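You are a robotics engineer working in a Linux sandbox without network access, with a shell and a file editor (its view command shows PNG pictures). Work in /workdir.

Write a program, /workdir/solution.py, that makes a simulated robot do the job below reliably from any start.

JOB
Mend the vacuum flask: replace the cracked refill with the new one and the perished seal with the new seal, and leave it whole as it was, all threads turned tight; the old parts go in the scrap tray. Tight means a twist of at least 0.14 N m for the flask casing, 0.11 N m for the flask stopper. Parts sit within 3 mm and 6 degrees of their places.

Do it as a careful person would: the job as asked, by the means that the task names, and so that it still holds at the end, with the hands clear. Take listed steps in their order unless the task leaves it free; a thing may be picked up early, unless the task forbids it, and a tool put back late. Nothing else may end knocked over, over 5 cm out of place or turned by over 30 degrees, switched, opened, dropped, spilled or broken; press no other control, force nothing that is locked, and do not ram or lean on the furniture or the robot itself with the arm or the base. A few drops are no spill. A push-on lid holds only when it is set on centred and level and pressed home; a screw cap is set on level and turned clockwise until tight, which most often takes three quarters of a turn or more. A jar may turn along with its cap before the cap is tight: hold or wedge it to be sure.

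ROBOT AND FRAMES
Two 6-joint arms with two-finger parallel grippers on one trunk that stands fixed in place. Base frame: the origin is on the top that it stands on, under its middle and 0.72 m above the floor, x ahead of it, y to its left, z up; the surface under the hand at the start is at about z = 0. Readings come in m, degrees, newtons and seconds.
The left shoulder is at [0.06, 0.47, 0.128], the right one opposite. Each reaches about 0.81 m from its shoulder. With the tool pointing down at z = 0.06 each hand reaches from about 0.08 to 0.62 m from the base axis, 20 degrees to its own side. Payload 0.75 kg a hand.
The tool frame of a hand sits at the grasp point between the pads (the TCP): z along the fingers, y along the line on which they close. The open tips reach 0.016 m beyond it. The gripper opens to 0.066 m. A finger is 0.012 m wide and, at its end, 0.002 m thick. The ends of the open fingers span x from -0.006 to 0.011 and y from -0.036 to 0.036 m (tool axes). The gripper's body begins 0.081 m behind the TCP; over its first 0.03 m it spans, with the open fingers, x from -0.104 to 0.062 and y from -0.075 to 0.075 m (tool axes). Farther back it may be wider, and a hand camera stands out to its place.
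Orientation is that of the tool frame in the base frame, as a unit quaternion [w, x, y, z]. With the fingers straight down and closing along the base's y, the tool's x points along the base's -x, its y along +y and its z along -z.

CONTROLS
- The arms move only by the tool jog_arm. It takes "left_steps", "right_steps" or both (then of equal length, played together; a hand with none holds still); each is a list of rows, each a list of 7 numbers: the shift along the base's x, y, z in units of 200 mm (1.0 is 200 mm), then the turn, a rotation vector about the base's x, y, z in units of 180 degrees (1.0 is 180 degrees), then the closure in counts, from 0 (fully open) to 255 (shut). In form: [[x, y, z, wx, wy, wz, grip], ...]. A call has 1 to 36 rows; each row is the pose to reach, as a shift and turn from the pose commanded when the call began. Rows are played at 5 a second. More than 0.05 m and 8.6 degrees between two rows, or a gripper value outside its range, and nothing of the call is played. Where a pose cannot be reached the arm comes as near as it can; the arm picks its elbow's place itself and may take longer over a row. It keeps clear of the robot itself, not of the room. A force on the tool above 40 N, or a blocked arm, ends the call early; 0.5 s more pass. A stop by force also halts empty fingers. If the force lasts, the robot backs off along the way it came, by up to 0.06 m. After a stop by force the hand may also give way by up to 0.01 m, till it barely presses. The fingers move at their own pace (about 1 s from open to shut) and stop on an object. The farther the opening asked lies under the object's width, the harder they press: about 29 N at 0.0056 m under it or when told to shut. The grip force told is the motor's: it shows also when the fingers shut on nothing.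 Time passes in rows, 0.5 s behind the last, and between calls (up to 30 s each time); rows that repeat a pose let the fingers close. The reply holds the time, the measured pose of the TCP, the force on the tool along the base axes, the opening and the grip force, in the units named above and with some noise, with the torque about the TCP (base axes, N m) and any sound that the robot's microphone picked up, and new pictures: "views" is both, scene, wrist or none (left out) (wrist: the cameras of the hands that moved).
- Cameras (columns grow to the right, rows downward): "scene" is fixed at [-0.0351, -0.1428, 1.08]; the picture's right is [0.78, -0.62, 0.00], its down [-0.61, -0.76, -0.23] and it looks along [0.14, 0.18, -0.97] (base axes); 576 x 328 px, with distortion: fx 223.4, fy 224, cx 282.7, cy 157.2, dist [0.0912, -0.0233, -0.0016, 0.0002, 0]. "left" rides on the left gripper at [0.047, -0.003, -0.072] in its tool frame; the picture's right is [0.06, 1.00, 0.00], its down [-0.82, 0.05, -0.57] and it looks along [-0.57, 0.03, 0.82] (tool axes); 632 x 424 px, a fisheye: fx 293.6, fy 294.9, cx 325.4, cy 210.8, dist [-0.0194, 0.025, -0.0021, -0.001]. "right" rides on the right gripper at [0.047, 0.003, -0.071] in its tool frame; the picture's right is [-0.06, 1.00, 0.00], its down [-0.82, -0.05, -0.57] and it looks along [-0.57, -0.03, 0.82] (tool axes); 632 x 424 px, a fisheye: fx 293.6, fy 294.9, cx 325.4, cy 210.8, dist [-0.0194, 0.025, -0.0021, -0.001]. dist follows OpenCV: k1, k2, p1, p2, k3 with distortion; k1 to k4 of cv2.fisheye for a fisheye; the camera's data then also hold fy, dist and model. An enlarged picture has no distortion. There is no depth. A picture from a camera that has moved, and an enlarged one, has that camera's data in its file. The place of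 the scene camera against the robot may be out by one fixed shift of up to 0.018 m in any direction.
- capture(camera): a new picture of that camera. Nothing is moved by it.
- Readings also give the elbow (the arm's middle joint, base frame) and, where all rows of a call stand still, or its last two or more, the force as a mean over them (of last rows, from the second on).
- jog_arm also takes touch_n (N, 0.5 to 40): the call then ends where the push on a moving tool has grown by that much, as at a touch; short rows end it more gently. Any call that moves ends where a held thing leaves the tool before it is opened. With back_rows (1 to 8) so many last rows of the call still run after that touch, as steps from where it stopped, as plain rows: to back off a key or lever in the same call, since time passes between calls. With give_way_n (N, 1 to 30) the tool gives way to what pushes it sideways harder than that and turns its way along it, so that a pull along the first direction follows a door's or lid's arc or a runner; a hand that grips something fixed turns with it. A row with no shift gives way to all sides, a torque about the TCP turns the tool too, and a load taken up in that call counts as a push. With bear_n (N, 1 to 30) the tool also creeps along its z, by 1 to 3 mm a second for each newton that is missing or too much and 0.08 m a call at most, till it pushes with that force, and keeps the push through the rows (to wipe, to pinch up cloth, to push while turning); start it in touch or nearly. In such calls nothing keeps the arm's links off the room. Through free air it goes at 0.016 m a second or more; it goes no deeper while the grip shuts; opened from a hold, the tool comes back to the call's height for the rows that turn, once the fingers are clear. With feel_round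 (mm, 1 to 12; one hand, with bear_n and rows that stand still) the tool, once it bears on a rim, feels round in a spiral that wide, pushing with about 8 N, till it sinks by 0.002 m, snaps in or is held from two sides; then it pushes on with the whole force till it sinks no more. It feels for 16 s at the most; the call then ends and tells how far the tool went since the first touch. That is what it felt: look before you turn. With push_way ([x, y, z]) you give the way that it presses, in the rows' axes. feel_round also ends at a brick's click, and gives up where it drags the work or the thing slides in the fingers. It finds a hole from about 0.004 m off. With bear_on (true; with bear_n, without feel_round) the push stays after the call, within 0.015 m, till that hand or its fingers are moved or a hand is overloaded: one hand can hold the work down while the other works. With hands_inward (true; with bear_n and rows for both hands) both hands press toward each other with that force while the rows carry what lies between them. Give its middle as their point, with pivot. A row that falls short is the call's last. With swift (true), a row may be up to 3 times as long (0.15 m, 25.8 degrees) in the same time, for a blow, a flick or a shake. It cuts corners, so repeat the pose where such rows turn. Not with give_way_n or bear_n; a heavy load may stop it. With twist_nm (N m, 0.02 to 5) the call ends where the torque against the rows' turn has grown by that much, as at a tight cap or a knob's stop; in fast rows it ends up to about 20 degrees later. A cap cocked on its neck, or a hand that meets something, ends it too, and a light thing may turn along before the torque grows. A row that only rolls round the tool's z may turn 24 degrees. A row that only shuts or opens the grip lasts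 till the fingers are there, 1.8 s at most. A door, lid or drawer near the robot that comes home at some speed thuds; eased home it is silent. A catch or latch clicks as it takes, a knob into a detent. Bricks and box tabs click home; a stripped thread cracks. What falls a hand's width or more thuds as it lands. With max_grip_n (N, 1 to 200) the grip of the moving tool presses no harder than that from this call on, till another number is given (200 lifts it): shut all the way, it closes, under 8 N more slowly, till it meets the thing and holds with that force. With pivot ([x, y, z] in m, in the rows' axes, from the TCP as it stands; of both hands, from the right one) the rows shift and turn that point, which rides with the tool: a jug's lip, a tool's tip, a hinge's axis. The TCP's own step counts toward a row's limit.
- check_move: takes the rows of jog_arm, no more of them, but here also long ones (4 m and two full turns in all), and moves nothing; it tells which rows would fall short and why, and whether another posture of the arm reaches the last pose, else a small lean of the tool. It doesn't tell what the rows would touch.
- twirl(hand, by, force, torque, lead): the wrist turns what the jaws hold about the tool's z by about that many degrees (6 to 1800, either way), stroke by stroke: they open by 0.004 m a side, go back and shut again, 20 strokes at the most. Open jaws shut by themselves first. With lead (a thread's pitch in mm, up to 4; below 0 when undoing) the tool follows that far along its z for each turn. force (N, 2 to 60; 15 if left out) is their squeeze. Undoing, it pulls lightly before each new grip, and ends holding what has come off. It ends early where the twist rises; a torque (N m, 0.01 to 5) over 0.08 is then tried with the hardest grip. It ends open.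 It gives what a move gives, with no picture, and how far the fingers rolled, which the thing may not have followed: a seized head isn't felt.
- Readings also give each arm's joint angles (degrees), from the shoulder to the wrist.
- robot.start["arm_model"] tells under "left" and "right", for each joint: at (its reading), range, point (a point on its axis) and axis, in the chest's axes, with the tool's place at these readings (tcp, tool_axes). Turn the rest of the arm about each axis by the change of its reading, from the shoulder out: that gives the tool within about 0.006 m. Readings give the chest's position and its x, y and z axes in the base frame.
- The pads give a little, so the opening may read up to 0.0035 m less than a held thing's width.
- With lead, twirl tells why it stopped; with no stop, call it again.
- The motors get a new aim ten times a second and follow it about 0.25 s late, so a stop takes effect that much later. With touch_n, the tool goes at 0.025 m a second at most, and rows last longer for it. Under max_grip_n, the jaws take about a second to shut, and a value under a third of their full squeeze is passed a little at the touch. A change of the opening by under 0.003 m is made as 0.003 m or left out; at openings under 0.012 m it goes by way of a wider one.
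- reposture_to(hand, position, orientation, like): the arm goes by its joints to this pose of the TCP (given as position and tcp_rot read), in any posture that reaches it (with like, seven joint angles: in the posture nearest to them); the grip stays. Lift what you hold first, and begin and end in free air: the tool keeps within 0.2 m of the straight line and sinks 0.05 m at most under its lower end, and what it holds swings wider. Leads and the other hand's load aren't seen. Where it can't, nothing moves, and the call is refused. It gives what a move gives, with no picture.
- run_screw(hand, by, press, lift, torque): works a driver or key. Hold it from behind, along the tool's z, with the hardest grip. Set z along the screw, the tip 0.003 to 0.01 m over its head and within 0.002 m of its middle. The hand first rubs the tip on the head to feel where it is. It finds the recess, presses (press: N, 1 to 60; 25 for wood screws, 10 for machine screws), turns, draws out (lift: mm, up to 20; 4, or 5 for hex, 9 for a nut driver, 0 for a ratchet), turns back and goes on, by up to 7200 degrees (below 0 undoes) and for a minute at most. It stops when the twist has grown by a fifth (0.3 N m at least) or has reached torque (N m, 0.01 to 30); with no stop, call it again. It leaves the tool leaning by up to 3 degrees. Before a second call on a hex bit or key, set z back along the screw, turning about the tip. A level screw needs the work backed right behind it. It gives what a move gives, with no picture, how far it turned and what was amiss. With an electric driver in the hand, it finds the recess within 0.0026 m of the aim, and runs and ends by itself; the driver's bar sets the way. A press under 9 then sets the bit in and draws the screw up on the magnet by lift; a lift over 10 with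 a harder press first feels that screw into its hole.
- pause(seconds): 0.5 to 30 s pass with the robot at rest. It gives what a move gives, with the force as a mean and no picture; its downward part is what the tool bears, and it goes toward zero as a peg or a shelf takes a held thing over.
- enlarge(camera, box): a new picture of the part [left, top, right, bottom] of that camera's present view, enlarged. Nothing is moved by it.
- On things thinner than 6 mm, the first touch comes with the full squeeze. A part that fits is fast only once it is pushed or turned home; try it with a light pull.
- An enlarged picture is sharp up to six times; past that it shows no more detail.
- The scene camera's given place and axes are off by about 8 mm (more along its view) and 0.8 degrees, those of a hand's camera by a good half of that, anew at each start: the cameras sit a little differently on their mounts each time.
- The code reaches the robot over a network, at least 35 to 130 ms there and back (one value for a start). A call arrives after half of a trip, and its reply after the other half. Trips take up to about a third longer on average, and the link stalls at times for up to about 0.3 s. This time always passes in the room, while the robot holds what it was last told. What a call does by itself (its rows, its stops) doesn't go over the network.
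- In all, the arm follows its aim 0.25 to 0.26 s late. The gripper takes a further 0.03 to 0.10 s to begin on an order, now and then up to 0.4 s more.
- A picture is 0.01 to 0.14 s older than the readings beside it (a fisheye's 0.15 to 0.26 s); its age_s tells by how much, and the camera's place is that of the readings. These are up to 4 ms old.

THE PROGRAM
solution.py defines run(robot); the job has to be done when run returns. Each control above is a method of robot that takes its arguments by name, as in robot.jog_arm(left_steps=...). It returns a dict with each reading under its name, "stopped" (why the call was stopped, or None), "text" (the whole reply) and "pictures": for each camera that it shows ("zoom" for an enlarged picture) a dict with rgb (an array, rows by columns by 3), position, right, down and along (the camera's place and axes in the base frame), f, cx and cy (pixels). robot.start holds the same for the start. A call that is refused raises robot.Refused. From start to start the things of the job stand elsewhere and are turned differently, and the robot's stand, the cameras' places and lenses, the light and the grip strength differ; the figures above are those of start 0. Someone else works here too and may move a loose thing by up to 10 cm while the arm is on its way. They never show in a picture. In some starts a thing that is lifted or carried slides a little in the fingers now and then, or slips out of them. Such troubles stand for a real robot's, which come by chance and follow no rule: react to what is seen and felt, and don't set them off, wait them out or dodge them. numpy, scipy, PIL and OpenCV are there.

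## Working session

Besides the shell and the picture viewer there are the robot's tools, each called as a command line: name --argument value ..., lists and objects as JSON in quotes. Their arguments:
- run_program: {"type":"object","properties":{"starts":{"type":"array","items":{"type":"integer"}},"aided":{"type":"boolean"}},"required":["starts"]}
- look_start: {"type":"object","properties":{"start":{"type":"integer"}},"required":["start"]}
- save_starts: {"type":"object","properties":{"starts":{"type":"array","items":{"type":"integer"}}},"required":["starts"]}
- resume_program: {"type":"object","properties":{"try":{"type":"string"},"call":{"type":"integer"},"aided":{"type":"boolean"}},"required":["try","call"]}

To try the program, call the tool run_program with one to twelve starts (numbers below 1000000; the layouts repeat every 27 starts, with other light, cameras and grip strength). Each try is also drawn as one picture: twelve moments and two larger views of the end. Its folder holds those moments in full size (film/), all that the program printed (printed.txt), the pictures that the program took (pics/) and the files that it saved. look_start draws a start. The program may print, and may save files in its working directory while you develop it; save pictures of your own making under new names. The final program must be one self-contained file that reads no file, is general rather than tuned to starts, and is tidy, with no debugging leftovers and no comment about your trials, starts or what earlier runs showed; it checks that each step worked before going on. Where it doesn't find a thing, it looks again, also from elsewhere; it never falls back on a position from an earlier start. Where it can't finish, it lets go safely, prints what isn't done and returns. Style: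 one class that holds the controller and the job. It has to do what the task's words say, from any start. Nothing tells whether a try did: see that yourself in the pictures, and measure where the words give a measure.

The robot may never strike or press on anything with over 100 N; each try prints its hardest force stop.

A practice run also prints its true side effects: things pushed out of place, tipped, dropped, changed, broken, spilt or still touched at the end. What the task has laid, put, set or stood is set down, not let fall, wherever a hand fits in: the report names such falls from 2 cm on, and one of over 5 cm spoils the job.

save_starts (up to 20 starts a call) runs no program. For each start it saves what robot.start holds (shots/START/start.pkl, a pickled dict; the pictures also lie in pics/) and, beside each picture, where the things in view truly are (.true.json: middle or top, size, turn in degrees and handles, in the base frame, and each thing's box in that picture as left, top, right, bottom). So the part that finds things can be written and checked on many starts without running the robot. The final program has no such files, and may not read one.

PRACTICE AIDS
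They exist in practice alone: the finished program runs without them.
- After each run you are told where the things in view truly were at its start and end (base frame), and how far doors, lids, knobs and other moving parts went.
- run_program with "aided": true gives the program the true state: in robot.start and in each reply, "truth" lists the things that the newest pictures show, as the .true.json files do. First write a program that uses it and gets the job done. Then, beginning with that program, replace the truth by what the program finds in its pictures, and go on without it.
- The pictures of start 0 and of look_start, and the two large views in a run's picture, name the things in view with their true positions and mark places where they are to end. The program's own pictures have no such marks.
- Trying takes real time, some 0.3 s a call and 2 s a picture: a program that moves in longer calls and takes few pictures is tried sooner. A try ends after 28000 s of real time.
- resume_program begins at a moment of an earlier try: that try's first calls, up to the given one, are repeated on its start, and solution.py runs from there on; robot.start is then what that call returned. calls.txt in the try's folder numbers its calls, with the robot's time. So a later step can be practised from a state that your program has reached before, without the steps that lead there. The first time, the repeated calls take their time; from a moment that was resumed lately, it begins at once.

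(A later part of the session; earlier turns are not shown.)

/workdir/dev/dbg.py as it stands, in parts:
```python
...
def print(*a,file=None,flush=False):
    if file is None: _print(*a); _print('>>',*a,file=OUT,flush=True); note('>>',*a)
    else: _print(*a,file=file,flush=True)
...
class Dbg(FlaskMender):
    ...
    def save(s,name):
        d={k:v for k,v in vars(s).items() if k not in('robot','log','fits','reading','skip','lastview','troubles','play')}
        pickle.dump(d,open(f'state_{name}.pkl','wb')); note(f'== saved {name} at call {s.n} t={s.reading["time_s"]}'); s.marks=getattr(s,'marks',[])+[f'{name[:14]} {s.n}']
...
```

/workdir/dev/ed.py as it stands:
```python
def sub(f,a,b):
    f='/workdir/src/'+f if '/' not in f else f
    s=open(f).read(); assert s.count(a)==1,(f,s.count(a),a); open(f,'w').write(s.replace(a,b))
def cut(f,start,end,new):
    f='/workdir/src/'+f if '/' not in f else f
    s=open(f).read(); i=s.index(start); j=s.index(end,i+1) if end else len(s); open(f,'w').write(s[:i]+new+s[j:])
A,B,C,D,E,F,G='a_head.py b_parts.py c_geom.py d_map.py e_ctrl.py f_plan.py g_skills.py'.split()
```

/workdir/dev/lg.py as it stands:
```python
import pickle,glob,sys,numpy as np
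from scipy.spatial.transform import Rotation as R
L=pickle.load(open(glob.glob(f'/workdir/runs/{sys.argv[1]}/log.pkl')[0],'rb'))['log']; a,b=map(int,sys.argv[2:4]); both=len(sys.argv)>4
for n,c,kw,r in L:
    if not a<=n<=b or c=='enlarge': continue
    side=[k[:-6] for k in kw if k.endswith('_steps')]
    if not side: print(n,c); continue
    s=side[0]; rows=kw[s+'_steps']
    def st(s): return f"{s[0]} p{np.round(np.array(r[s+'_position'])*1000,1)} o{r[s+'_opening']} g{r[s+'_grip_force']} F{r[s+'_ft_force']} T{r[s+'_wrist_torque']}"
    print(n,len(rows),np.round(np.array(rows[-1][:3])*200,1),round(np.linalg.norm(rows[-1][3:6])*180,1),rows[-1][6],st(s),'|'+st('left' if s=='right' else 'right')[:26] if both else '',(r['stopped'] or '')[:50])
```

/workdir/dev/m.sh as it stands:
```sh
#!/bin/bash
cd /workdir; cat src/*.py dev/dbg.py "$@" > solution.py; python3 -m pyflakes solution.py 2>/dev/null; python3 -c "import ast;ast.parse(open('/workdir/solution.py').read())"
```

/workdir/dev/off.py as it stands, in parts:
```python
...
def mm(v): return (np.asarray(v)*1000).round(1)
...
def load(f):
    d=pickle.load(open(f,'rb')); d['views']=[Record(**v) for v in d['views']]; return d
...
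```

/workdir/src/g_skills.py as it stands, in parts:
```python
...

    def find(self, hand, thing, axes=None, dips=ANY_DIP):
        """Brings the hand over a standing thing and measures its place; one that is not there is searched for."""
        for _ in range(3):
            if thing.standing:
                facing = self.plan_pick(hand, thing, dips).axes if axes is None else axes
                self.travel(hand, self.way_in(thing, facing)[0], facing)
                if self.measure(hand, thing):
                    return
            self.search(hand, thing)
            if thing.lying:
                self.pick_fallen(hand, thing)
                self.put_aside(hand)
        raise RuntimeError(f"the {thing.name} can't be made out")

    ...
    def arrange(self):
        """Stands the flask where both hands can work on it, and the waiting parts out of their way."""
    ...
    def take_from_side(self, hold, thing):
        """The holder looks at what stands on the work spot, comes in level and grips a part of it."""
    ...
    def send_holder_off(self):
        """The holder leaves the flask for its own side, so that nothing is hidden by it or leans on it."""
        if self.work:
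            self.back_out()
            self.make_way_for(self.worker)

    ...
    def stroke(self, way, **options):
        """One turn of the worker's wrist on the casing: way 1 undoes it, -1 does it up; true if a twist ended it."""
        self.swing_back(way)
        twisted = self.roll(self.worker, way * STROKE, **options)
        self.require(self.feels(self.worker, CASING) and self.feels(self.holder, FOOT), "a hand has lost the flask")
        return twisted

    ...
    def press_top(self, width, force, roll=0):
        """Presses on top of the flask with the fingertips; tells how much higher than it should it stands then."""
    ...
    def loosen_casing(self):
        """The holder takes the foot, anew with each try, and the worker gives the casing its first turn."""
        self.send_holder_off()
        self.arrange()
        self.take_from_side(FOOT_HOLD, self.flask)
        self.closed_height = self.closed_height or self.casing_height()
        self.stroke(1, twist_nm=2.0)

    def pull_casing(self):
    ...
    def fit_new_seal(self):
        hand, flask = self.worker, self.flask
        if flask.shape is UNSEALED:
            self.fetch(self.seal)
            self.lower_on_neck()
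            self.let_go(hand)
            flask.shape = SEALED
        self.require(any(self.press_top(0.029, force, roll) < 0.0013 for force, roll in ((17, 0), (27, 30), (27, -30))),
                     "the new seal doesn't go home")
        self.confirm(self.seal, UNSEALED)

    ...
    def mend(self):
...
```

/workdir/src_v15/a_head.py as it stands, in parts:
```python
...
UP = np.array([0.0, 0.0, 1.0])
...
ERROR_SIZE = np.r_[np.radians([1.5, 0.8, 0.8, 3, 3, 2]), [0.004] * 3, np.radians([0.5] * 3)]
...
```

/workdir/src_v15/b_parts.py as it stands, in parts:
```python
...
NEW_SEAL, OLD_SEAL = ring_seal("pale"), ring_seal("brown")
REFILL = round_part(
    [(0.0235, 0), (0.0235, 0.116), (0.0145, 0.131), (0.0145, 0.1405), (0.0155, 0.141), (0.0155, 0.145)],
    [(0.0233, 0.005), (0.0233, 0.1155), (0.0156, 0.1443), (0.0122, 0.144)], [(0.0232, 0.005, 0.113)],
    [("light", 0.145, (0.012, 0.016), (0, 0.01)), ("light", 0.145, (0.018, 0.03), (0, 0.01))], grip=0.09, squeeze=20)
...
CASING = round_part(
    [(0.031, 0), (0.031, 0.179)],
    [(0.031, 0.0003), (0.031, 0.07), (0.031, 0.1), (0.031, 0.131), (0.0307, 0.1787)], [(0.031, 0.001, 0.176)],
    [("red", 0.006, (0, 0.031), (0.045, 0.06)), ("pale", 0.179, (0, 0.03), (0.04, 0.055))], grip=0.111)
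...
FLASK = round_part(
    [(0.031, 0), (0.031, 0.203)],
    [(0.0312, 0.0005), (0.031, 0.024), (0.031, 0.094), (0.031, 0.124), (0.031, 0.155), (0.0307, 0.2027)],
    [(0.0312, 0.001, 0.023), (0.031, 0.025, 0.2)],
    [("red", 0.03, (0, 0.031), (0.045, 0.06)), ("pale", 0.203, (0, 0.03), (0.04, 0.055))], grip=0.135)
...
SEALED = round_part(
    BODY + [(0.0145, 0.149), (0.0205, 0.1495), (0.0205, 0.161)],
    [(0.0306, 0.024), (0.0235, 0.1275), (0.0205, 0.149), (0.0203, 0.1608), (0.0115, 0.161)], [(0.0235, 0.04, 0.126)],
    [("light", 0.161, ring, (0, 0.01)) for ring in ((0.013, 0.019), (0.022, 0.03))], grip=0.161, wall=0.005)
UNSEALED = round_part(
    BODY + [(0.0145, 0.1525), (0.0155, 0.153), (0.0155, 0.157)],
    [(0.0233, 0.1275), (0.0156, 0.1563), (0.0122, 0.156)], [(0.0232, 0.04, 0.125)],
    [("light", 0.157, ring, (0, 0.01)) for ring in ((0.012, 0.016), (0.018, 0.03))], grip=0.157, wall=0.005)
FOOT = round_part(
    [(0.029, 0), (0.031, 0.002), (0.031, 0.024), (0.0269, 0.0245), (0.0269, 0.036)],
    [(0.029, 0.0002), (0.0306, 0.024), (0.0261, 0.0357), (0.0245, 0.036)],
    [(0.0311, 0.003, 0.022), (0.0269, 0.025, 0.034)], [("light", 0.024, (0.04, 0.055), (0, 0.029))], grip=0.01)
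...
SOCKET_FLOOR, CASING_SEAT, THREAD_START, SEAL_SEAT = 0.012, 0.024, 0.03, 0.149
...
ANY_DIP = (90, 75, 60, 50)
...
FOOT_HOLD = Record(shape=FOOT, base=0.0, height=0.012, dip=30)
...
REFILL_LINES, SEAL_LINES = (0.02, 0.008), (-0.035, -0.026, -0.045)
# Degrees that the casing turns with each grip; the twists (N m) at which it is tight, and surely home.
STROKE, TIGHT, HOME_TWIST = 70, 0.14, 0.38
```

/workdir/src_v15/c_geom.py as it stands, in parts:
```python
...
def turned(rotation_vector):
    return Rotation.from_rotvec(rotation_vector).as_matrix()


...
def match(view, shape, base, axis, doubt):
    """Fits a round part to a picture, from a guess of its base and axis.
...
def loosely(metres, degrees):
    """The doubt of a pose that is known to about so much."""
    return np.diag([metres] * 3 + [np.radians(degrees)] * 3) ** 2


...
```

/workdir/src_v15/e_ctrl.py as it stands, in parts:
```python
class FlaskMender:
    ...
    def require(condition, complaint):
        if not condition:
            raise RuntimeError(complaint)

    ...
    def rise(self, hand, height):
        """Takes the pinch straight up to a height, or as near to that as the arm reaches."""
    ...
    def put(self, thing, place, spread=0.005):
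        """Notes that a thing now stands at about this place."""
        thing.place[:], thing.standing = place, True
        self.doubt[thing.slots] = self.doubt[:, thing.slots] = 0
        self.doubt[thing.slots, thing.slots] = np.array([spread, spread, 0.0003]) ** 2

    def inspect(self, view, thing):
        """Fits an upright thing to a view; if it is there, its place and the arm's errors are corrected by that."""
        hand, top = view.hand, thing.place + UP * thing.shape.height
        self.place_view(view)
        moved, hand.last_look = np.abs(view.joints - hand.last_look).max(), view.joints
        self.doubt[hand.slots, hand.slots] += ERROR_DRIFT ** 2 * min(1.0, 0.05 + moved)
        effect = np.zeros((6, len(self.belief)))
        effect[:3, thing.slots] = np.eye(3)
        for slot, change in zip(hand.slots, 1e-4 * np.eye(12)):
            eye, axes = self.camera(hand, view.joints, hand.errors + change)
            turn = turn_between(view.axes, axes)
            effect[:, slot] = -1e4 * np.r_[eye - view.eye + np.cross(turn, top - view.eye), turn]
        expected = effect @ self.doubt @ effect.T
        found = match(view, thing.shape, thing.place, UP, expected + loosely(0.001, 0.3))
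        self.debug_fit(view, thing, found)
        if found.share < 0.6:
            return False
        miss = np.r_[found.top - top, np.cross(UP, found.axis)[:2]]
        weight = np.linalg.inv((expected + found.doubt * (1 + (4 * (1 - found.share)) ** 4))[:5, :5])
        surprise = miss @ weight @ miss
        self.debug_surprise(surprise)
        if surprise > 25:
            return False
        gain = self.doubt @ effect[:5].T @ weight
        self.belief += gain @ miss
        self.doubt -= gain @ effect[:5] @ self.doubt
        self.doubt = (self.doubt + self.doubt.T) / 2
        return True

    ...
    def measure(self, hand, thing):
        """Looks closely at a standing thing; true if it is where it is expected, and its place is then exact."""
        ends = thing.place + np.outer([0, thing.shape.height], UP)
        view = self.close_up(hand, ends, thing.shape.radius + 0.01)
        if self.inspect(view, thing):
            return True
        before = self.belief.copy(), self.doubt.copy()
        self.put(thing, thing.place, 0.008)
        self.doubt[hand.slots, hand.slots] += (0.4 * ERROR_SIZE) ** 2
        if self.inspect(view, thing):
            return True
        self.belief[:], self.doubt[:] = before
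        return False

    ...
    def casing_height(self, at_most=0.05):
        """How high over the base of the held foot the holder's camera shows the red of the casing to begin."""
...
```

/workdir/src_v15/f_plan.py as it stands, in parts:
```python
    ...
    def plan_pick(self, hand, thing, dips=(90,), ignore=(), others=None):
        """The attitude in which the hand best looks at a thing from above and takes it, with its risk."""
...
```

```bash
cd /workdir; cat src/f_plan.py; for d in runs/09[2346]_start*; do echo -n "${d: -3}:"; grep -m1 "casing edge" $d/more.txt | awk '{printf "%s/",$4}'; grep "grip " $d/more.txt | grep -o "p=\[[^]]*\]" | tr -d 'p=[]' | awk '$3<25 && $3>8{printf "%s ",$3; exit}'; done; echo; grep -n "fit r\|grip\|edge\|middle\|fit l" runs/096_start507/more.txt | cut -c1-170 | head -30; python3 dev/lg.py 096_start507 128 147 b | cut -c1-200
```

```text
    # ---- Planning ----

    def risk(self, hand, points, axes, **options):
        """The risk of poses: that of their least clearance, and more for awkward postures."""
        joints = self.solve(hand, points, axes)
        near_limit = np.maximum(1 - np.minimum(joints - JOINT_LOW, JOINT_HIGH - joints).min(-1) / 0.1, 0)
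        straight_wrist = np.maximum(1 - np.abs(joints[..., 4]) / 0.26, 0)
        behind_post = (points[..., 0] < 0) & (points[..., 1] * SHOULDER[hand.side][1] < 0)
        risk = risk_of(self.clearance(hand, joints, **options)) + near_limit ** 2 + 10 * straight_wrist ** 2
        return np.nan_to_num(risk + 100 * behind_post, nan=1e6)

    @staticmethod
    def way_in(thing, axes):
        """The places of the pinch for a first look at a standing thing, for a close one, and for the grip."""
        shape = thing.shape
        grip = thing.place + UP * shape.grip + axes @ shape.aside
        over = grip + UP * (shape.height - shape.grip + shape.aside[2] + HOVER)
        return over + 0.015 * UP + shape.stand_back * np.cross(UP, axes[..., 1]), over, grip

    def plan_pick(self, hand, thing, dips=(90,), ignore=(), others=None):
        """The attitude in which the hand best looks at a thing from above and takes it, with its risk."""
        offsets, slopes = np.array([(offset, dip) for dip in dips for offset in
                                    (range(-180, 180, 10) if dip == 90 else range(-30, 31, 10))]).T
        bearings = bearing_of(thing.place - SHOULDER[hand.side]) + offsets + 180 * (slopes > 90)
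        axes = attitude(bearings, slopes)
        risks = self.risk(hand, np.stack(self.way_in(thing, axes)), axes, ignore=[thing, *ignore], others=others).max(0)
        best = np.argmin(risks + 4e-4 * np.abs(offsets) + 0.01 * (90 - slopes))
        return Record(axes=axes[best], dip=slopes[best], risk=risks[best] + 0.01 * (max(dips) - slopes[best]))

    def reach_of(self, hand, points):
        return apart(points, SHOULDER[hand.side])

    def free_spots(self, thing):
        """Places on the table where a thing can stand."""
        spots, radius = map_points()[::6, ::6].reshape(-1, 3), thing.shape.radius
        room = np.minimum(on_map(self.off_table, spots), self.room_at(spots + 0.005 * UP, [thing]))
        return spots[(room > radius + 0.025) & (spots[:, 0] > -0.06)]

    def poses_at_work(self, spot, bearing):
        """Per hand, the places of the pinch and the attitudes that the work on a spot takes."""
        holds = [(spot + UP * (hold.height + up) - toward(bearing) * back, attitude(bearing, hold.dip))
                 for hold in (FOOT_HOLD, REFILL_HOLD) for back, up in SIDE_WAY[::-1]]
        spot = np.broadcast_to(spot, holds[0][0].shape)
        turns = [(spot + UP * height, attitude(bearing + 180 + way * STROKE / 2))
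                 for height, way in ((FLASK.grip, -1), (FLASK.grip, 1), (FLASK.grip, 0), (LIFTED, 0))]
        return [(hand, *map(np.array, zip(*poses))) for hand, poses in ((self.holder, holds), (self.worker, turns))]

    def waiting(self):
        """The parts that are yet to go on the foot, in their order."""
        shape, parts = self.flask.shape, [self.refill, self.seal, self.casing]
        if self.refitting:
            return parts[[stage is shape for stage in (FOOT, UNSEALED, SEALED, FLASK)].index(True):]
        return parts if shape is not FLASK or self.casing.standing else parts[:2]

    def waiting_risks(self, work):
        """By name, for the parts that wait on the table: the risk that they are in the way or hard to take."""
        holder, worker = (self.balls(hand, self.solve(hand, points, axes))
                          for hand, points, axes in self.poses_at_work(work.spot, work.bearing))
        reserved, risks, gone = np.vstack([*holder, *worker]), {}, []
        for thing in self.waiting():
            if thing.standing:
                gaps = gap_to_cylinder(reserved[:, :3], thing.place, thing.shape.radius, thing.shape.height)
                plan = self.plan_pick(self.worker, thing, ignore=gone, others=holder[0])
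                risks[thing.name] = plan.risk + risk_of((gaps - reserved[:, 3]).min())
                gone.append(thing)
        return risks

    def hindrance(self):
        return sum(self.waiting_risks(self.work).values())

    def choose_work_spot(self):
        """Where to work on the flask, and from which bearing the holder comes. With a bare refill it stays put."""
        start, spots = self.flask.place.copy(), self.free_spots(self.flask)
        in_reach = (self.reach_of(self.worker, spots) < 0.45) & (self.reach_of(self.holder, spots) < 0.76)
        spots = np.vstack([start, spots[in_reach & (self.flask.shape is FLASK or self.flask.shape is FOOT)]])
        offsets = np.arange(-52.5, 53, 7.5)
        bearings = bearing_of(spots - SHOULDER[self.holder.side])[:, None] + offsets
        poses = self.poses_at_work(spots[:, None], bearings)
        cleared, as_it_is = (sum(self.risk(*pose, ignore=ignore, others=[]).max(0) for pose in poses)
                             for ignore in (self.things, [self.flask]))
        carrying = np.r_[0, 0.4 * MOVING_RISK + 0.3 * np.linalg.norm(spots[1:] - start, axis=1)]
        cleared += carrying[:, None] + 0.004 * np.abs(offsets)
        least = np.minimum(as_it_is + carrying[:, None] + 0.004 * np.abs(offsets), cleared + MOVING_RISK)
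        best = Record(risk=np.inf)
        for k in np.argsort(least.min(1))[:250]:
            if least[k].min() >= best.risk:
                break
            work = Record(spot=spots[k], bearing=bearings[k, least[k].argmin()], risk=cleared[k, least[k].argmin()])
            self.flask.place[:] = work.spot
            risks = self.waiting_risks(work)
            work.risk += sum(min(risks[thing.name], self.moving_risk(thing)) for thing in self.waiting())
            best = min(best, work, key=lambda choice: choice.risk)
        self.flask.place[:] = start
        return best

    def moving_risk(self, thing):
        return MOVING_RISK + self.plan_pick(self.worker, thing, ANY_DIP, others=[]).risk

    def choose_spot(self, hand, near, rate, good=0.0):
        """A free spot for the load: near, and of little risk for the hand and by a rating that is good at best."""
        thing, dip = hand.load.thing, self.load_dip(hand)
        spots, before = self.free_spots(thing), (thing.place.copy(), thing.standing)
        spots = spots[self.reach_of(hand, spots) < (0.55 if dip == 90 else 0.7)]
        best, thing.standing = Record(risk=np.inf), True
        for spot in spots[np.argsort(apart(spots, near))][:700]:
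            carrying = 2 * apart(spot, near)
            if best.risk < good + carrying:
                break
            thing.place[:] = spot
            plan = self.plan_pick(hand, thing, [dip])
            plan.risk, plan.spot = plan.risk + carrying, spot
            if plan.risk + good < best.risk:
                plan.risk += rate()
                best = min(best, plan, key=lambda choice: choice.risk)
        thing.place[:], thing.standing = before
        self.require(best.risk < good + 30, f"there is no room to set the {thing.name} down")
        return best

    def plan_tray(self, aside, turn, dip):
        """The holder's best attitude over a spot so far beside the tray's long axis, about so far turned from it."""
        spot = self.tray.place + aside * toward(self.tray.bearing + 90) + TRAY_FLOOR * UP
        offsets = np.array([0, 8, -8, 16, -16] * 2)
        axes = attitude(self.tray.bearing + turn + offsets + np.repeat([0, 180], 5), dip)
        risks = self.risk(self.holder, spot + 0.05 * UP + np.zeros((10, 3)), axes, others=[]) + 0.01 * np.abs(offsets)
        return Record(spot=spot, axes=axes[risks.argmin()], risk=risks.min())
468:23.8/10.8 469:24.4/12.1 470:24.9/13.1 471:24.1/13.1 472:24.4/11.7 473:24.1/12.1 474:24.2/13.9 475:24.2/14.2 476:24.6/13.4 477:24.5/11.9 478:24.9/13.1 479:23.7/13.1 479:24.3/13. 480:24.5/12.8 481:25.2/10. 482:24.5/12.5 483:23.8/11.9 484:23.8/14.8 485:24.1/11.5 486:24.5/12.1 487:24.0/11.8 488:25.2/12.6 489:23.5/11. 490:25.5/12.3 483:23.9/15.9 491:23.5/12.6 492:24.5/12.1 493:24.2/13.3 494:24.1/11.8 495:24.1/12.7 496:24.4/12.4 497:23.6/13.5 498:24.4/12.6 499:24.4/12.5 500:24.2/12. 501:24.2/12.3 502:24.4/12.7 503:24.2/12.4 504:24.3/12.2 505:24.7/11.3 506:24.3/11.5 507:12.0/10.2 508:24.2/11.3 509:23.5/11.3 510:23.6/11.4 511:23.7/10.9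 512:23.9/10.8 513:23.9/11.1 
25:   [43] fit l FLASK 0.90 off [0.9 0.1 3.3] tilt [-0.3 -0.2]
26:   [46] fit l REFILL 0.87 off [-0.  -0.3  0.3] tilt [-0.1 -0.3]
33:   [49] fit l FLASK 0.89 off [-0.  -0.4  0.4] tilt [-0.2  0.1]
34:   [54] fit l FLASK 0.94 off [ 0.2 -0.   0.3] tilt [0.  0.1]
35:[61] grip l p=[251.2 338.  134.9] z=[-0.1  0.2] F=[-1.7, 1.7, 6.5] T=[0.03, 0.03, 0.01] o=0.0609 gf=33.3
38:   [87] fit l FLASK 0.91 off [-1.7  2.1  0.3] tilt [-0.1 -0.2]
39:   [92] fit r FLASK 0.66 off [-3.9  2.9  3.3] tilt [-0.5  2.4]
40:   [97] fit r FLASK 0.63 off [1.  3.8 2.1] tilt [0.1 2. ]
41:[107] grip r p=[235.5 130.5  10.2] z=[13.7 47.6] F=[1.1, 0.9, -0.5] T=[-0.06, -0.03, 0.05] o=0.0609 gf=33.0
42:   [114] casing edge 12.0
43:   [117] casing edge 12.0
44:   [121] fit l CASING 0.91 off [0.  3.1 0.2] tilt [ 0.1 -0.1]
45:   [135] middle 0.92 off [0.1 3.6] base z 23.9 tilt [0. 0.] hand [ 0.1 -0.6 -0.7]
52:   [139] casing edge 12.0
54:   [142] middle 0.96 off [-0.9 -3.3] base z 26.0 tilt [-0.2 -3.8] hand [-2.2 10.2  0.7]
78:   [156] casing edge 12.0
79:   [159] casing edge 12.0
80:   [165] fit l CASING 0.44 off [ 1.6 -2.5 -0.5] tilt [-0.3 -0.1]
81:   [165] fit l CASING 0.49 off [ 2.9 -1.4  3.4] tilt [1.1 1.2]
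111:   [171] casing edge 12.0
112:   [174] casing edge 12.0
113:   [179] fit l CASING 0.58 off [ 2.2 -2.   1.7] tilt [-0.1 -0.3]
114:   [179] fit l CASING 0.51 off [ 1.8 -1.5  1.7] tilt [-2.3  3.1]
144:   [185] casing edge 12.0
145:   [188] casing edge 12.0
146:   [193] fit l CASING 0.96 off [ 6.2 -5.7  0.6] tilt [ 0.9 -1. ]
148:   [193] fit l CASING 0.47 off [ 5.3 -4.4  1. ] tilt [-0.4  1. ]
128 1 [ 0.  -1.4  0.2] 0.2 0 l p[237.2 135.  236.1] o0.066 g0.0 F[-1.7, 3.1, -1.8] T[-0.14, -0.06, -0.01] |r p[237.5 123.9  34.3] o0. 
129 3 [ -0.4   0.6 -19.9] 0.5 0 l p[236.3 134.3 221.5] o0.066 g0.1 F[1.5, -0.7, 1.9] T[0.05, 0.12, -0.01] |r p[237.6 124.   34.3] o0. 
130 3 [  2.5   1.3 -19.7] 0.4 0 l p[237.2 134.6 202.6] o0.066 g0.1 F[0.0, -1.2, 1.6] T[0.08, 0.13, 0.02] |r p[237.6 124.   34.3] o0. 
131 3 [ -0.1   0.1 -17.9] 0.7 0 l p[237.5 134.8 185.7] o0.066 g0.1 F[-0.4, -0.6, 2.6] T[0.09, 0.06, 0.02] |r p[237.6 124.   34.3] o0. 
132 3 [ -0.5  -0.3 -18.2] 0.8 0 l p[236.9 135.5 167.6] o0.066 g0.0 F[1.0, -0.9, 1.6] T[0.08, 0.07, 0.0] |r p[237.6 124.   34.3] o0. 
133 3 [  0.1  -1.1 -17.2] 0.6 0 l p[237.4 134.6 149.9] o0.066 g0.0 F[-0.1, -0.3, 2.1] T[0.12, 0.04, 0.04] |r p[237.6 124.   34.3] o0. 
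134 pause
136 6 [ 0.  -0.4  3.4] 34.9 0 l p[236.6 136.3 148.7] o0.066 g0.1 F[-1.7, 4.2, -1.8] T[-0.08, -0.09, 0.05] |r p[237.7 124.1  34.3] o0. 
137 14 [0. 0. 0.] 70.0 255 l p[234.1 138.1 150.9] o0.0581 g32.2 F[-5.2, 10.0, 3.3] T[-0.02, 0.19, -0.45] |r p[236.4 124.5  35. ] o0. 
138 pause
140 2 [0. 0. 0.] 0.0 0 l p[234.5 138.  150.9] o0.066 g0.1 F[0.2, 1.0, -0.8] T[0.03, 0.0, 0.01] |r p[236.7 124.5  35.1] o0. 
141 pause
143 10 [  1.6 -10.5  -0.9] 67.1 0 l p[235.8 125.7 147.6] o0.066 g0.1 F[-2.4, 3.4, -0.5] T[0.08, 0.0, -0.01] |r p[237.5 124.3  35. ] o0. 
144 1 [-1.9  5.1  4.8] 1.7 0 l p[237.6 127.4 148.6] o0.066 g0.1 F[2.3, -5.5, -0.2] T[0.07, 0.11, 0.02] |r p[237.6 124.3  35. ] o0. 
145 1 [-1.9  1.1  1.4] 0.3 0 l p[236.8 128.3 150. ] o0.066 g0.1 F[2.3, -4.6, -0.4] T[-0.08, -0.02, -0.02] |r p[237.4 124.4  34.9] o0. 
146 14 [0. 0. 0.] 70.0 255 l p[238.9 139.2 152.6] o0.0507 g32.6 F[-1.5, 11.7, 2.9] T[0.13, 0.09, -0.43] |r p[245.4 122.1  35.4] o0. 
147 pause
```

```bash
cd /workdir/runs/096_start507; ls pics | grep png | tail -22 | tr '\n' ' '; python3 -c "
from PIL import Image
import glob
fs=['fit092.jpg','fit097.jpg','fit165.jpg','fit179.jpg']
ims=[Image.open(f) for f in fs]; ims=[i.resize((int(i.width*560/i.height),560)) for i in ims]
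W=Image.new('RGB',(sum(i.width for i in ims),560));x=0
for i in ims: W.paste(i,(x,0));x+=i.width
W.save('/workdir/v/m507.png');print(W.size)"
```

```text
058_zoom.png 062_zoom.png 068_zoom.png 081_zoom.png 106_zoom.png 111_zoom.png 117_zoom.png 136_zoom.png 139_zoom.png 143_zoom.png 158_zoom.png 163_zoom.png 166_zoom.png 182_zoom.png 185_zoom.png 192_zoom.png 198_zoom.png 201_zoom.png 207_zoom.png 213_zoom.png 216_zoom.png 222_zoom.png (2240, 560)
```

View /workdir/v/m507.png

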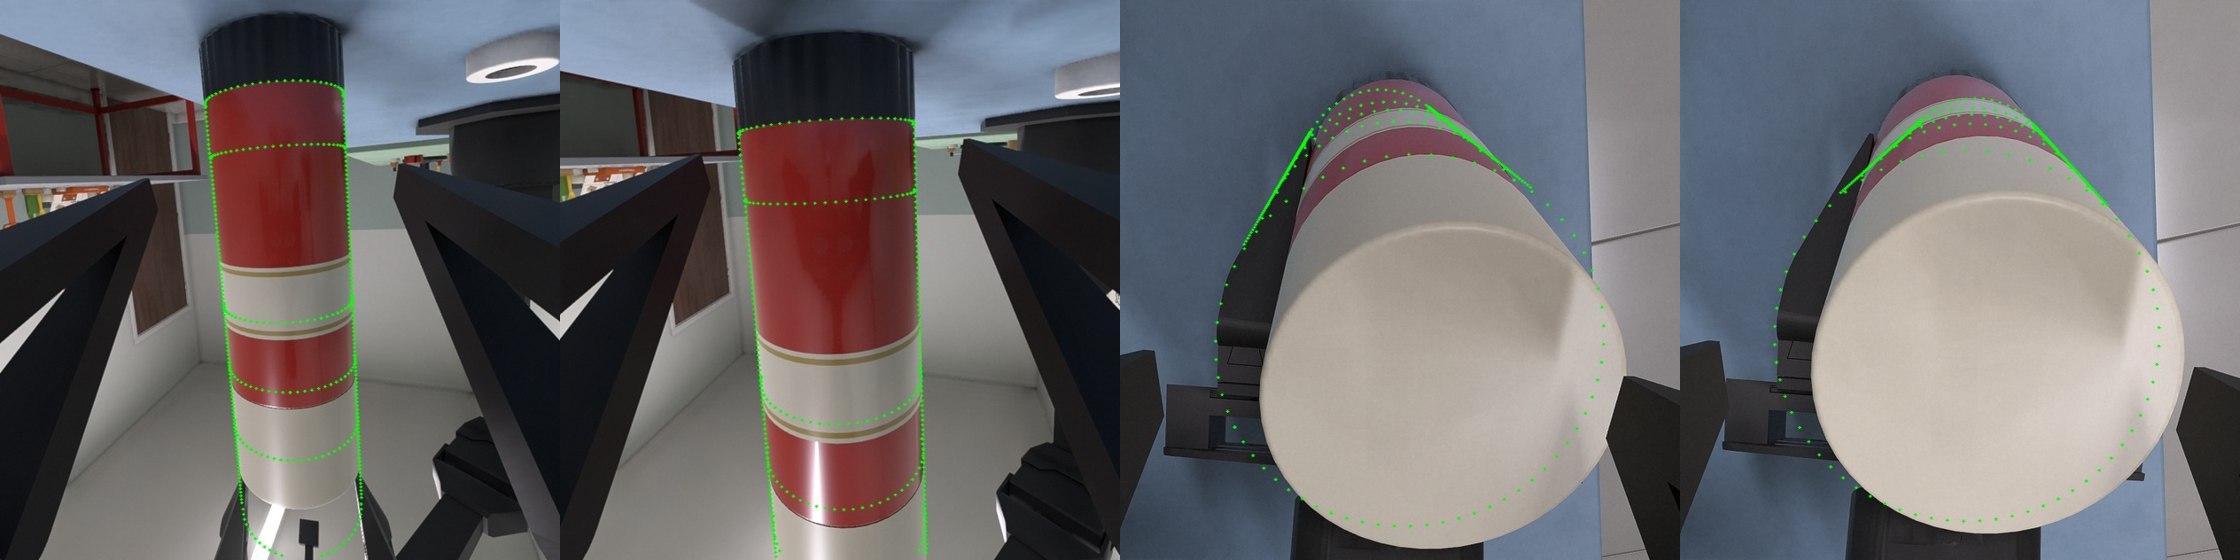

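```bash
cd /workdir; cat dev/ws.py; sed -n '/^def outline/,/^def match_held/p' src/c_geom.py; head -24 runs/096_start507/more.txt | cut -c1-150
```

```text
from off import *
import glob,sys
def state(run,name='look_around'):
    d=pickle.load(open(glob.glob(f'/workdir/runs/{run}/state_{name}.pkl')[0],'rb'))
    s=FlaskMender.__new__(FlaskMender); vars(s).update(d); s.obstacles=[]
    SH=dict(FLASK=FLASK,CASING=CASING,REFILL=REFILL,NEW_SEAL=NEW_SEAL,OLD_SEAL=OLD_SEAL,SEALED=SEALED,UNSEALED=UNSEALED,FOOT=FOOT)
    for h in s.hands:
        h.errors=s.belief[h.slots[0]:h.slots[-1]+1]; h.mirror=1 if h.side=='left' else -1
        if h.load: h.load.shape=SH[h.load.shape.key]
    for t in s.things: t.place=s.belief[t.slots[0]:t.slots[-1]+1]; t.shape=SH[t.shape.key]
    s.q={h.side:s.solve(h,np.array([0.22,0.4*(1 if h.side=='left' else -1),SAFE_HEIGHT]),attitude(-90*(1 if h.side=='left' else -1))) for h in s.hands}
    s.joints=lambda h:s.q[h.side]; s.random=np.random.default_rng(0)
    return s
def draw(s,marks=()):
    im=np.zeros(MAP_SHAPE+(3,),np.uint8); im[s.off_table>0]=(90,60,40); im[s.bare]=(200,150,100); im[s.clutter==0]=(0,0,200)
    pts=map_points(); im[np.abs(gap_to_tray(s.tray,pts))<0.003]=0; im[apart(pts,SHAFT_FOOT)<POST_RADIUS]=60
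    for sh in SHOULDER.values(): im[apart(pts,sh)<0.105]=60
    for t in s.things:
        if t.standing: im[apart(pts,t.place)<t.shape.radius]=255
    for m in marks: im[np.abs(apart(pts,m)-0.03)<0.002]=(0,255,0)
    return im[::-1,::-1].copy()
if __name__=='__main__':
    ims=[]
    for run in sys.argv[1:]:
        s=state(run); w=s.choose_work_spot(); print(run,mm(w.spot),w.bearing.round(),round(w.risk,2)); ims.append(draw(s,[w.spot]))
        spots=s.free_spots(s.flask); spots=spots[(spots[:,0]>0.08)&(s.reach_of(s.worker, spots) < 0.55) & (s.reach_of(s.holder, spots) < 0.8)]
        offsets=np.arange(-52.5,53,7.5); bearings=bearing_of(spots - SHOULDER[s.holder.side])[:, None] + offsets
        rs=[s.risk(*pose,ignore=s.things,others=[]) for pose in s.poses_at_work(spots[:,None],bearings)]
        tot=rs[0].max(0)+rs[1].max(0)
        for k in np.argsort(tot.min(1))[:4]:
            j=tot[k].argmin(); print('  ',mm(spots[k]),offsets[j],rs[0][:,k,j].round(1),rs[1][:,k,j].round(1))
    cv2.imwrite('/workdir/v/m.png',np.hstack(ims))
def recolour(s,view):
    points = map_points()[s.bare][::7]; points = points[in_sight(view, points)]
    view.table_colour = usual_colour([view], points[np.argsort(apart(points, view.eye))[:1500]])
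def outline(view, shape, base, axis, count=64):
    """Points and tangents of the rims and flanks of a round part, where the camera can see them."""
    u, v = across(axis)
    eye = view.eye - base
    facing = np.arctan2(eye @ v, eye @ u)
    angles = facing + (np.arange(count) + 0.5) * 2 * np.pi / count
    spokes = np.outer(np.cos(angles), u) + np.outer(np.sin(angles), v)
    points = [radius * spokes + z * axis for radius, z in shape.rims]
    tangents = [np.cross(axis, spokes)] * len(points)
    for radius, low, high in shape.flanks:
        heights = np.arange(low + 0.001, high, 0.002)
        half = np.arccos(min(1.0, radius / np.hypot(eye @ u, eye @ v)))
        for angle in (facing - half, facing + half) if half > 0.3 else ():
            points.append(radius * (np.cos(angle) * u + np.sin(angle) * v) + np.outer(heights, axis))
            tangents.append(np.tile(axis, (len(heights), 1)))
    points, tangents = np.vstack(points), np.vstack(tangents)
    way = np.r_[np.arange(0.001, 0.02, 0.001), np.arange(0.02, 0.22, 0.002)]
    rays = points[:, None] + unit(eye - points)[:, None] * way[:, None]
    z = rays @ axis
    radii, heights = np.array(shape.profile).T
    inside = np.hypot(rays @ u, rays @ v) < np.interp(z, heights, radii) - 0.0005
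    covered = (inside & (z > heights[0] + 0.0005) & (z < heights[-1] - 0.0005)).any(1)
    seen = ~covered & in_sight(view, points + base)
    return points[seen] + base, tangents[seen]


def match_roughly(view, shape, base, axis, doubt):
    """Tries many poses round a guess and narrows down on the one whose outline lies on edges."""
    random, image = np.random.default_rng(0), smoothed(view.rgb, 1.5)
    points, tangents = outline(view, shape, base, axis, 40)
    if len(points) < 10:
        return base, axis
    normals, top, root = edge_frames(view, points, tangents)[1], base + axis * shape.height, np.linalg.cholesky(doubt)
    pixel_spread = view.focal[0] * np.sqrt(np.diag(doubt)[:3].max()) / np.linalg.norm(top - view.eye)
    best = np.zeros((1, 6))
    for width, share in ((12, 1.2), (7, 0.6), (4, 0.3), (2.5, 0.12)):
        step = normals * max(1.5, min(width, 0.6 * share * pixel_spread))
        tries = best[random.integers(len(best), size=900)] + random.normal(size=(900, 6)) * share
        tries[:len(best)] = best
        moves = tries @ root.T
        pixels = project(view, points + moves[:, None, :3] + np.cross(moves[:, None, 3:], points - top))
        contrast = np.linalg.norm(sample(image, pixels + step) - sample(image, pixels - step), axis=-1)
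        best = tries[np.argsort(0.001 * (tries ** 2).sum(1) - np.minimum(contrast, 0.2).mean(1))[:12]]
    move = root @ best[0]
    axis = turned(move[3:]) @ axis
    return top + move[:3] - axis * shape.height, axis


def match(view, shape, base, axis, doubt):
    """Fits a round part to a picture, from a guess of its base and axis.

    The doubt of the guess, and that of the result, is a covariance of the part's top
    and of a small turn about it. The shares tell how much of the outline, and of the rims, lies on edges.
    """
    base, axis = match_roughly(view, shape, base, axis, doubt)
    image, damping = smoothed(view.rgb, 0.8), np.linalg.inv(doubt)
    for reach in (6, 4, 3, 2, 2):
        points, tangents = outline(view, shape, base, axis)
        if len(points) < 20:
            return Record(base=base, axis=axis, share=0.0, rim_share=0.0)
        pixels, normals, along = edge_frames(view, points, tangents)
        miss, contrast = nearest_edges(image, pixels, normals, along, reach)
        top, found = base + axis * shape.height, contrast > 0.025
        slide = np.stack([((project(view, points + 1e-5 * e) - pixels) * normals).sum(1) for e in np.eye(3)], 1) / 1e-5
        effect, step = np.hstack([slide, np.cross(points - top, slide)]), np.zeros(6)
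        for _ in range(6):
            weight = found / (1 + ((miss - effect @ step) / max(0.6, reach / 4)) ** 2)
            knowledge = effect.T @ (effect * weight[:, None]) / 4
            step = np.linalg.solve(knowledge + damping, effect.T @ (miss * weight) / 4)
        axis = turned(step[3:]) @ axis
        base = top + step[:3] - axis * shape.height
    ray = top - view.eye
    depth = ray * (0.00015 + 0.2 * np.linalg.norm(ray) / view.focal[0]) / shape.radius
    doubt = np.linalg.inv(knowledge + 0.01 * damping) + loosely(0.0002, 0.17)
    doubt[:3, :3] += np.outer(depth, depth)
    slack = np.maximum(1.2, 0.0003 * np.linalg.norm(slide, axis=1))
    on_edge, rims = found & (np.abs(miss - effect @ step) < slack), np.abs(tangents @ axis) < 0.5
    return Record(base=base, axis=axis, top=base + axis * shape.height, doubt=doubt,
                  share=on_edge.mean(), rim_share=on_edge[rims].sum() / max(rims.sum(), 8))


def match_fallen(view, shape, middle, axis, spread=0.008):
    """Fits a round part that lies on its side, with its middle at a known height."""
    found = match(view, shape, middle - axis * shape.height / 2, axis, loosely(spread, 500 * spread))
    ray = found.base + found.axis * shape.height / 2 - view.eye
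    depth = (middle[2] - view.eye[2]) / ray[2]
    return Record(middle=view.eye + ray * depth, axis=unit(found.axis * [1, 1, 0]), share=found.share - abs(depth - 1))


def match_fallen_closely(view, shape, middle, axis):
    """The best of many fits to a close picture, where what a part mirrors may stand out more than its outline."""
    shifts = grid([-0.006, 0, 0.006], np.linspace(-0.009, 0.009, 7)).reshape(-1, 3) @ [axis, np.cross(UP, axis), UP]
    fits = [match_fallen(view, shape, middle + shift, axis, 0.002) for shift in shifts]
    return max(match_fallen(view, shape, middle, axis), *fits, key=lambda fit: fit.share)


def match_held(view, shape, point, axes, base, axis):
   peak flask [255. 305.   0.] 0.26
   peak flask [ 132.5 -582.5    0. ] 0.14
   peak flask [255. 355.   0.] 0.11
   peak flask [ 155.  -537.5    0. ] 0.1
   peak flask [290.  447.5   0. ] 0.02
   peak flask [340.  317.5   0. ] 0.01
   peak new seal [125. 200.   0.] 0.47
   peak new seal [250. 495.   0.] 0.05
   peak new seal [-287.5   52.5    0. ] 0.05
   peak new seal [-350.  250.    0.] 0.05
   peak new seal [-60. 440.   0.] 0.04
   peak new seal [ 12.5 370.    0. ] 0.03
   peak new refill [ 10. 285.   0.] 0.27
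   peak new refill [ -85.  -142.5    0. ] 0.2
   peak new refill [247.5 550.    0. ] 0.2
   peak new refill [125. 565.   0.] 0.2
   peak new refill [-142.5 -142.5    0. ] 0.16
   peak new refill [252.5 625.    0. ] 0.14
== saved look_around at call 40 t=61.8
   T flask foot [0.251, 0.34, 0.018] yaw 60.0 tilt 0 [0.0, 0.036]
   T new refill [0.01, 0.286, 0.073] yaw 22.0 tilt 0 [0.0, 0.145]
   T new seal [0.127, 0.203, 0.006] yaw 133.0 tilt 0 [0.0, 0.012]
   T flask casing [0.251, 0.34, 0.103] yaw 60.0 tilt 0 [0.024, 0.182]
   T flask cup [0.251, 0.34, 0.179] yaw 60.0 tilt 0 [0.155, 0.203]
```

```bash
cd /workdir; cat dev/off.py; cat runs/09[2346]_start*/more.txt | grep "\] fit " | awk '{print $4,$5}' | python3 -c "
import sys,collections,numpy as np
d=collections.defaultdict(list)
for l in sys.stdin:
    a,b=l.split(); d[a].append(float(b))
for k,v in d.items(): print(k,len(v),np.percentile(v,[1,3,10,25,50,90]).round(2))
"; grep -h "\] fit " runs/09[2346]_start*/more.txt /dev/null -H | awk '$6<0.74 && $6>0.3{print substr($1,6,12),$2,$4,$5,$6}' | tr '\n' ';'
```

```text
import sys,glob,pickle
sys.path.insert(0,'/workdir')
src=''.join(open(f).read() for f in sorted(glob.glob('/workdir/src/*.py')))
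exec(compile(src,'src','exec'))
from mont import mont
np.set_printoptions(precision=4, suppress=True, linewidth=200)
def mm(v): return (np.asarray(v)*1000).round(1)
SURV=sorted(glob.glob('/workdir/runs/02[01]_start*/survey.pkl'))
def load(f):
    d=pickle.load(open(f,'rb')); d['views']=[Record(**v) for v in d['views']]; return d
def bgr(a): return cv2.cvtColor(a,cv2.COLOR_RGB2BGR).copy()
FLASK 352 [0.76 0.8  0.85 0.88 0.91 0.94]
CASING 150 [0.45 0.48 0.87 0.9  0.92 0.96]
SEALED 232 [0.73 0.75 0.8  0.84 0.87 0.92]
OLD_SEAL 132 [0.   0.   0.84 0.88 0.92 0.96]
FOOT 193 [0.05 0.81 0.84 0.87 0.9  0.95]
REFILL 138 [0.2  0.68 0.75 0.78 0.81 0.87]
UNSEALED 88 [0.74 0.76 0.79 0.82 0.86 0.91]
NEW_SEAL 104 [0.   0.07 0.8  0.82 0.83 0.92]
092_start468 [123] r CASING 0.61;092_start473 [540] l FOOT 0.69;092_start475 [152] r CASING 0.46;092_start479 [43] l FLASK 0.33;093_start489 [46] r REFILL 0.68;093_start489 [471] r REFILL 0.72;094_start483 [216] l CASING 0.47;094_start483 [216] l CASING 0.49;094_start494 [649] r SEALED 0.71;094_start497 [619] r SEALED 0.73;096_start505 [98] r REFILL 0.71;096_start506 [46] l REFILL 0.32;096_start507 [92] r FLASK 0.66;096_start507 [97] r FLASK 0.63;096_start507 [165] l CASING 0.44;096_start507 [165] l CASING 0.49;096_start507 [179] l CASING 0.58;096_start507 [179] l CASING 0.51;096_start507 [193] l CASING 0.47;096_start509 [624] l SEALED 0.70;096_start512 [575] r SEALED 0.73;096_start513 [46] r REFILL 0.73;
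```

```bash
cd /workdir/dev; sed -n '/^def loosely/,/^$/p;/^def make_view/,/^$/p' ../src/c_geom.py; cat > ms.py <<'E'
from off import *
import time,collections
SH=dict(FLASK=FLASK,CASING=CASING,REFILL=REFILL,NEW_SEAL=NEW_SEAL,OLD_SEAL=OLD_SEAL,SEALED=SEALED,UNSEALED=UNSEALED,FOOT=FOOT)
def again(view,shape,base,axis,doubt,n=24,k=2.5,nar=0.4):
    best=first=match(view,shape,base,axis,doubt); c=1
    for move in np.random.default_rng(0).multivariate_normal(np.zeros(6),k*doubt,n):
        if best.share>0.77: break
        leaning=turned(move[3:])@axis; c+=1
        f=match(view,shape,base+(axis-leaning)*shape.height+move[:3],leaning,doubt*nar)
        if f.share>max(best.share,0.7): best=f
    return first,best,c
rng=np.random.default_rng(int(sys.argv[1])); res=collections.defaultdict(list)
fits=[]
for f in sorted(glob.glob('/workdir/runs/09[46]_start*/log.pkl'))[int(sys.argv[1])::3]:
    fits+=[(f[14:26],x) for x in pickle.load(open(f,'rb'))['fits'] if x['name'] in SH]
t0=time.time()
for i in rng.permutation(len(fits))[:110]:
    run,x=fits[i]; v=Record(**x['view']); sh=SH[x['name']]
    ref=match(v,sh,x['base'],x['axis'],loosely(0.001,0.3))
    if ref.share<0.7:
        a,b,c=again(v,sh,x['place'],UP,loosely(0.01,1.5)); print(run,x['n'],x['name'],'%.2f %.2f %.2f'%(ref.share,a.share,b.share),mm(b.base-x['place'])); continue
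    d=loosely(0.008,1.5); mv=rng.multivariate_normal(np.zeros(6),d*1.5); ax=turned(mv[3:])@ref.axis; b0=ref.top+mv[:3]-ax*sh.height
    a,b,c=again(v,sh,b0,ax,d)
    ok=lambda f: 'ok' if np.linalg.norm(f.base-ref.base)<0.004 and f.share>0.6 else 'WRONG' if f.share>0.6 else 'none'
    res[x['name']].append((ok(a),ok(b)))
for k,r in res.items(): print(k,dict(collections.Counter(a for a,b in r)),'->',dict(collections.Counter(b for a,b in r)))
print(time.time()-t0)
E
python3 ms.py 0 > /tmp/a0 & python3 ms.py 1 > /tmp/a1; wait; cat /tmp/a0 /tmp/a1
```

```text
def make_view(picture):
    """A picture with its lens; the camera's place and axes are filled in by whoever knows them."""
    return Record(rgb=picture["rgb"], focal=np.array([picture["f"], picture.get("fy", picture["f"])]),
                  centre=np.array([picture["cx"], picture["cy"]]),
                  fisheye=picture["dist"] if picture.get("model") == "fisheye" else None,
                  eye=None, axes=None, screens=[])

def loosely(metres, degrees):
    """The doubt of a pose that is known to about so much."""
    return np.diag([metres] * 3 + [np.radians(degrees)] * 3) ** 2

096_start508 587 NEW_SEAL 0.00 0.00 0.00 [-1.9 -4.8  1.3]
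094_start483 216 CASING 0.53 0.53 0.91 [2.1 0.6 2.8]
FOOT {'ok': 14, 'none': 1} -> {'ok': 15}
CASING {'none': 3, 'ok': 6} -> {'ok': 9}
FLASK {'ok': 32, 'none': 1, 'WRONG': 1} -> {'ok': 34}
OLD_SEAL {'ok': 8} -> {'ok': 8}
UNSEALED {'WRONG': 5, 'none': 2, 'ok': 2} -> {'ok': 5, 'none': 1, 'WRONG': 3}
REFILL {'ok': 7, 'none': 6, 'WRONG': 1} -> {'ok': 11, 'none': 3}
NEW_SEAL {'ok': 7} -> {'ok': 7}
SEALED {'ok': 10, 'WRONG': 1, 'none': 1} -> {'ok': 12}
34.93580436706543
096_start506 46 REFILL 0.38 0.33 0.72 [17.5 20.7  3.3]
096_start506 357 OLD_SEAL 0.00 0.00 0.00 [ -0.1 -10.6   5.1]
FOOT {'ok': 13} -> {'ok': 13}
FLASK {'ok': 23, 'none': 2} -> {'ok': 25}
OLD_SEAL {'ok': 9} -> {'ok': 9}
CASING {'none': 4, 'WRONG': 1, 'ok': 6} -> {'none': 1, 'ok': 10}
UNSEALED {'WRONG': 4, 'ok': 2, 'none': 3} -> {'ok': 5, 'WRONG': 4}
SEALED {'WRONG': 2, 'none': 5, 'ok': 13} -> {'WRONG': 3, 'none': 1, 'ok': 16}
REFILL {'ok': 8, 'none': 3} -> {'ok': 9, 'none': 2}
NEW_SEAL {'ok': 9, 'none': 1} -> {'ok': 10}
44.77902150154114
```

```bash
cd /workdir; grep -n -A4 "^def risk_of" src/*.py; cat > /tmp/e.py <<'E'
from ed import *
sub(C,'''def match_fallen(view, shape, middle, axis, spread=0.008):''','''def match_thoroughly(view, shape, base, axis, doubt):
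    """Like match, but a poor fit, which may have caught the wrong edges, is tried again from other guesses."""
    best = match(view, shape, base, axis, doubt)
    for move in np.random.default_rng(0).multivariate_normal(np.zeros(6), 2.5 * doubt, 24):
        if best.share > 0.77:
            break
        leaning = turned(move[3:]) @ axis
        found = match(view, shape, base + (axis - leaning) * shape.height + move[:3], leaning, 0.4 * doubt)
        best = found if found.share > max(best.share + 0.03, 0.7) else best
    return best


def match_fallen(view, shape, middle, axis, spread=0.008):''')
sub(E,'''    def inspect(self, view, thing):''','''    def mistrust(self, hand, share):
        """Allows for the arm's errors being other than believed, by a share of their usual size."""
        self.doubt[hand.slots, hand.slots] += (share * ERROR_SIZE) ** 2

    def inspect(self, view, thing, fit=match):''')
sub(E,'found = match(view, thing.shape, thing.place, UP, expected','found = fit(view, thing.shape, thing.place, UP, expected')
sub(E,'''        if self.inspect(view, thing):
            return True
        before = self.belief.copy(), self.doubt.copy()
        self.put(thing, thing.place, 0.008)
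        self.doubt[hand.slots, hand.slots] += (0.4 * ERROR_SIZE) ** 2
        if self.inspect(view, thing):
''','''        if self.inspect(view, thing, match_thoroughly):
            return True
        before = self.belief.copy(), self.doubt.copy()
        self.put(thing, thing.place, 0.008)
        self.mistrust(hand, 0.4)
        if self.inspect(view, thing, match_thoroughly):
''')
sub(G,'''        """The holder takes the foot, anew with each try, and the worker gives the casing its first turn."""
        self.send_holder_off()
        self.arrange()
        self.take_from_side(FOOT_HOLD, self.flask)
        self.closed_height = self.closed_height or self.casing_height()
        self.stroke(1, twist_nm=2.0)
''','''        """The holder takes the foot, anew with each try, and the worker turns the casing till it is seen to rise."""
        self.send_holder_off()
        self.arrange()
        self.take_from_side(FOOT_HOLD, self.flask)
        height = self.casing_height()
        if abs(height - CASING_SEAT) > 0.0035:
            self.mistrust(self.holder, 1)
            raise RuntimeError("the holder doesn't have the foot at the right height")
        self.closed_height = self.closed_height or height
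        for _ in range(6):
            self.stroke(1, twist_nm=2.0)
            if self.casing_height() > self.closed_height + 0.001:
                return
        raise RuntimeError("the casing doesn't turn")
''')
sub(G,'''            if thing.standing:
                facing = self.plan_pick(hand, thing, dips).axes if axes is None else axes
''','''            if thing.standing:
                facing = self.free_attitude(hand, thing, dips) if axes is None else axes
''')
sub(G,'''    def find(self, hand, thing, axes=None, dips=ANY_DIP):''','''    def free_attitude(self, hand, thing, dips):
        """The attitude in which the hand best goes for a thing; the holder leaves the flask if it bars the way."""
        barred = self.plan_pick(hand, thing, dips).risk > self.plan_pick(hand, thing, dips, others=[]).risk + 3
        if barred and hand is self.worker:
            self.send_holder_off()
        return self.plan_pick(hand, thing, dips).axes

    def find(self, hand, thing, axes=None, dips=ANY_DIP):''')
sub(G,'''        self.require(any(self.press_top(0.029, force, roll) < 0.0013 for force, roll in ((17, 0), (27, 30), (27, -30))),
                     "the new seal doesn't go home")
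''','''        home = any(abs(self.press_top(0.029, force, roll)) < within for force, roll, within in SEAL_PRESSES)
        self.require(home, "the new seal doesn't go home")
''')
sub(B,'''# Degrees that the casing turns''','''# Presses on the new seal: the force (N), the hand's roll, and how near to its height it then has to be felt.
SEAL_PRESSES = ((17, 0, 0.0012), (27, 30, 0.0017), (27, -30, 0.003))
# Degrees that the casing turns''')
E
cd dev; python3 -c "exec(open('/tmp/e.py').read())"; cd ..; awk 'length>120' src/*.py
cat > dev/t_r.py <<'E'
UNTIL='loosen_casing'
def main(s):
    s.load('096_start507','look_closely'); s.n=46
    s.mend()
E
dev/m.sh dev/t_r.py
```

```text
src/c_geom.py:70:def risk_of(gap):
src/c_geom.py-71-    """How unwelcome a clearance is: nothing from 3 cm on, 1 at 1 cm."""
src/c_geom.py-72-    return (np.maximum(0.03 - gap, 0) / 0.02) ** 3
src/c_geom.py-73-
src/c_geom.py-74-
```

resume_program --try "096_start507" --call 46 --aided true

```text
start 507: the program ran to its end; ended at 213 s after 104 calls; force stops 0; side effects: vac foot is still touched; vac casing is still touched; picture: runs/097_start507/film.png
truly, at the start (base frame, m): flask foot middle [0.251, 0.34, 0.018], turned 60.0 degrees; new refill middle [0.01, 0.286, 0.073], turned 22.0 degrees; new seal middle [0.127, 0.203, 0.006], turned 133.0 degrees; flask casing middle [0.251, 0.34, 0.103], turned 60.0 degrees; flask cup middle [0.251, 0.34, 0.179], turned 60.0 degrees; scrap tray top [0.078, -0.233, 0.004], turned 86.0 degrees
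truly, at the end (base frame, m): flask foot middle [0.237, 0.136, 0.018], turned 32.0 degrees; new refill middle [0.01, 0.286, 0.073], turned 22.0 degrees; new seal middle [0.127, 0.203, 0.006], turned 133.0 degrees; flask casing middle [0.235, 0.136, 0.105], turned 169.0 degrees; flask cup middle [0.234, 0.136, 0.18], turned 169.0 degrees; scrap tray top [0.078, -0.233, 0.004], turned 86.0 degrees; scrap tray middle [0.078, -0.233, 0.015], turned 86.0 degrees
```

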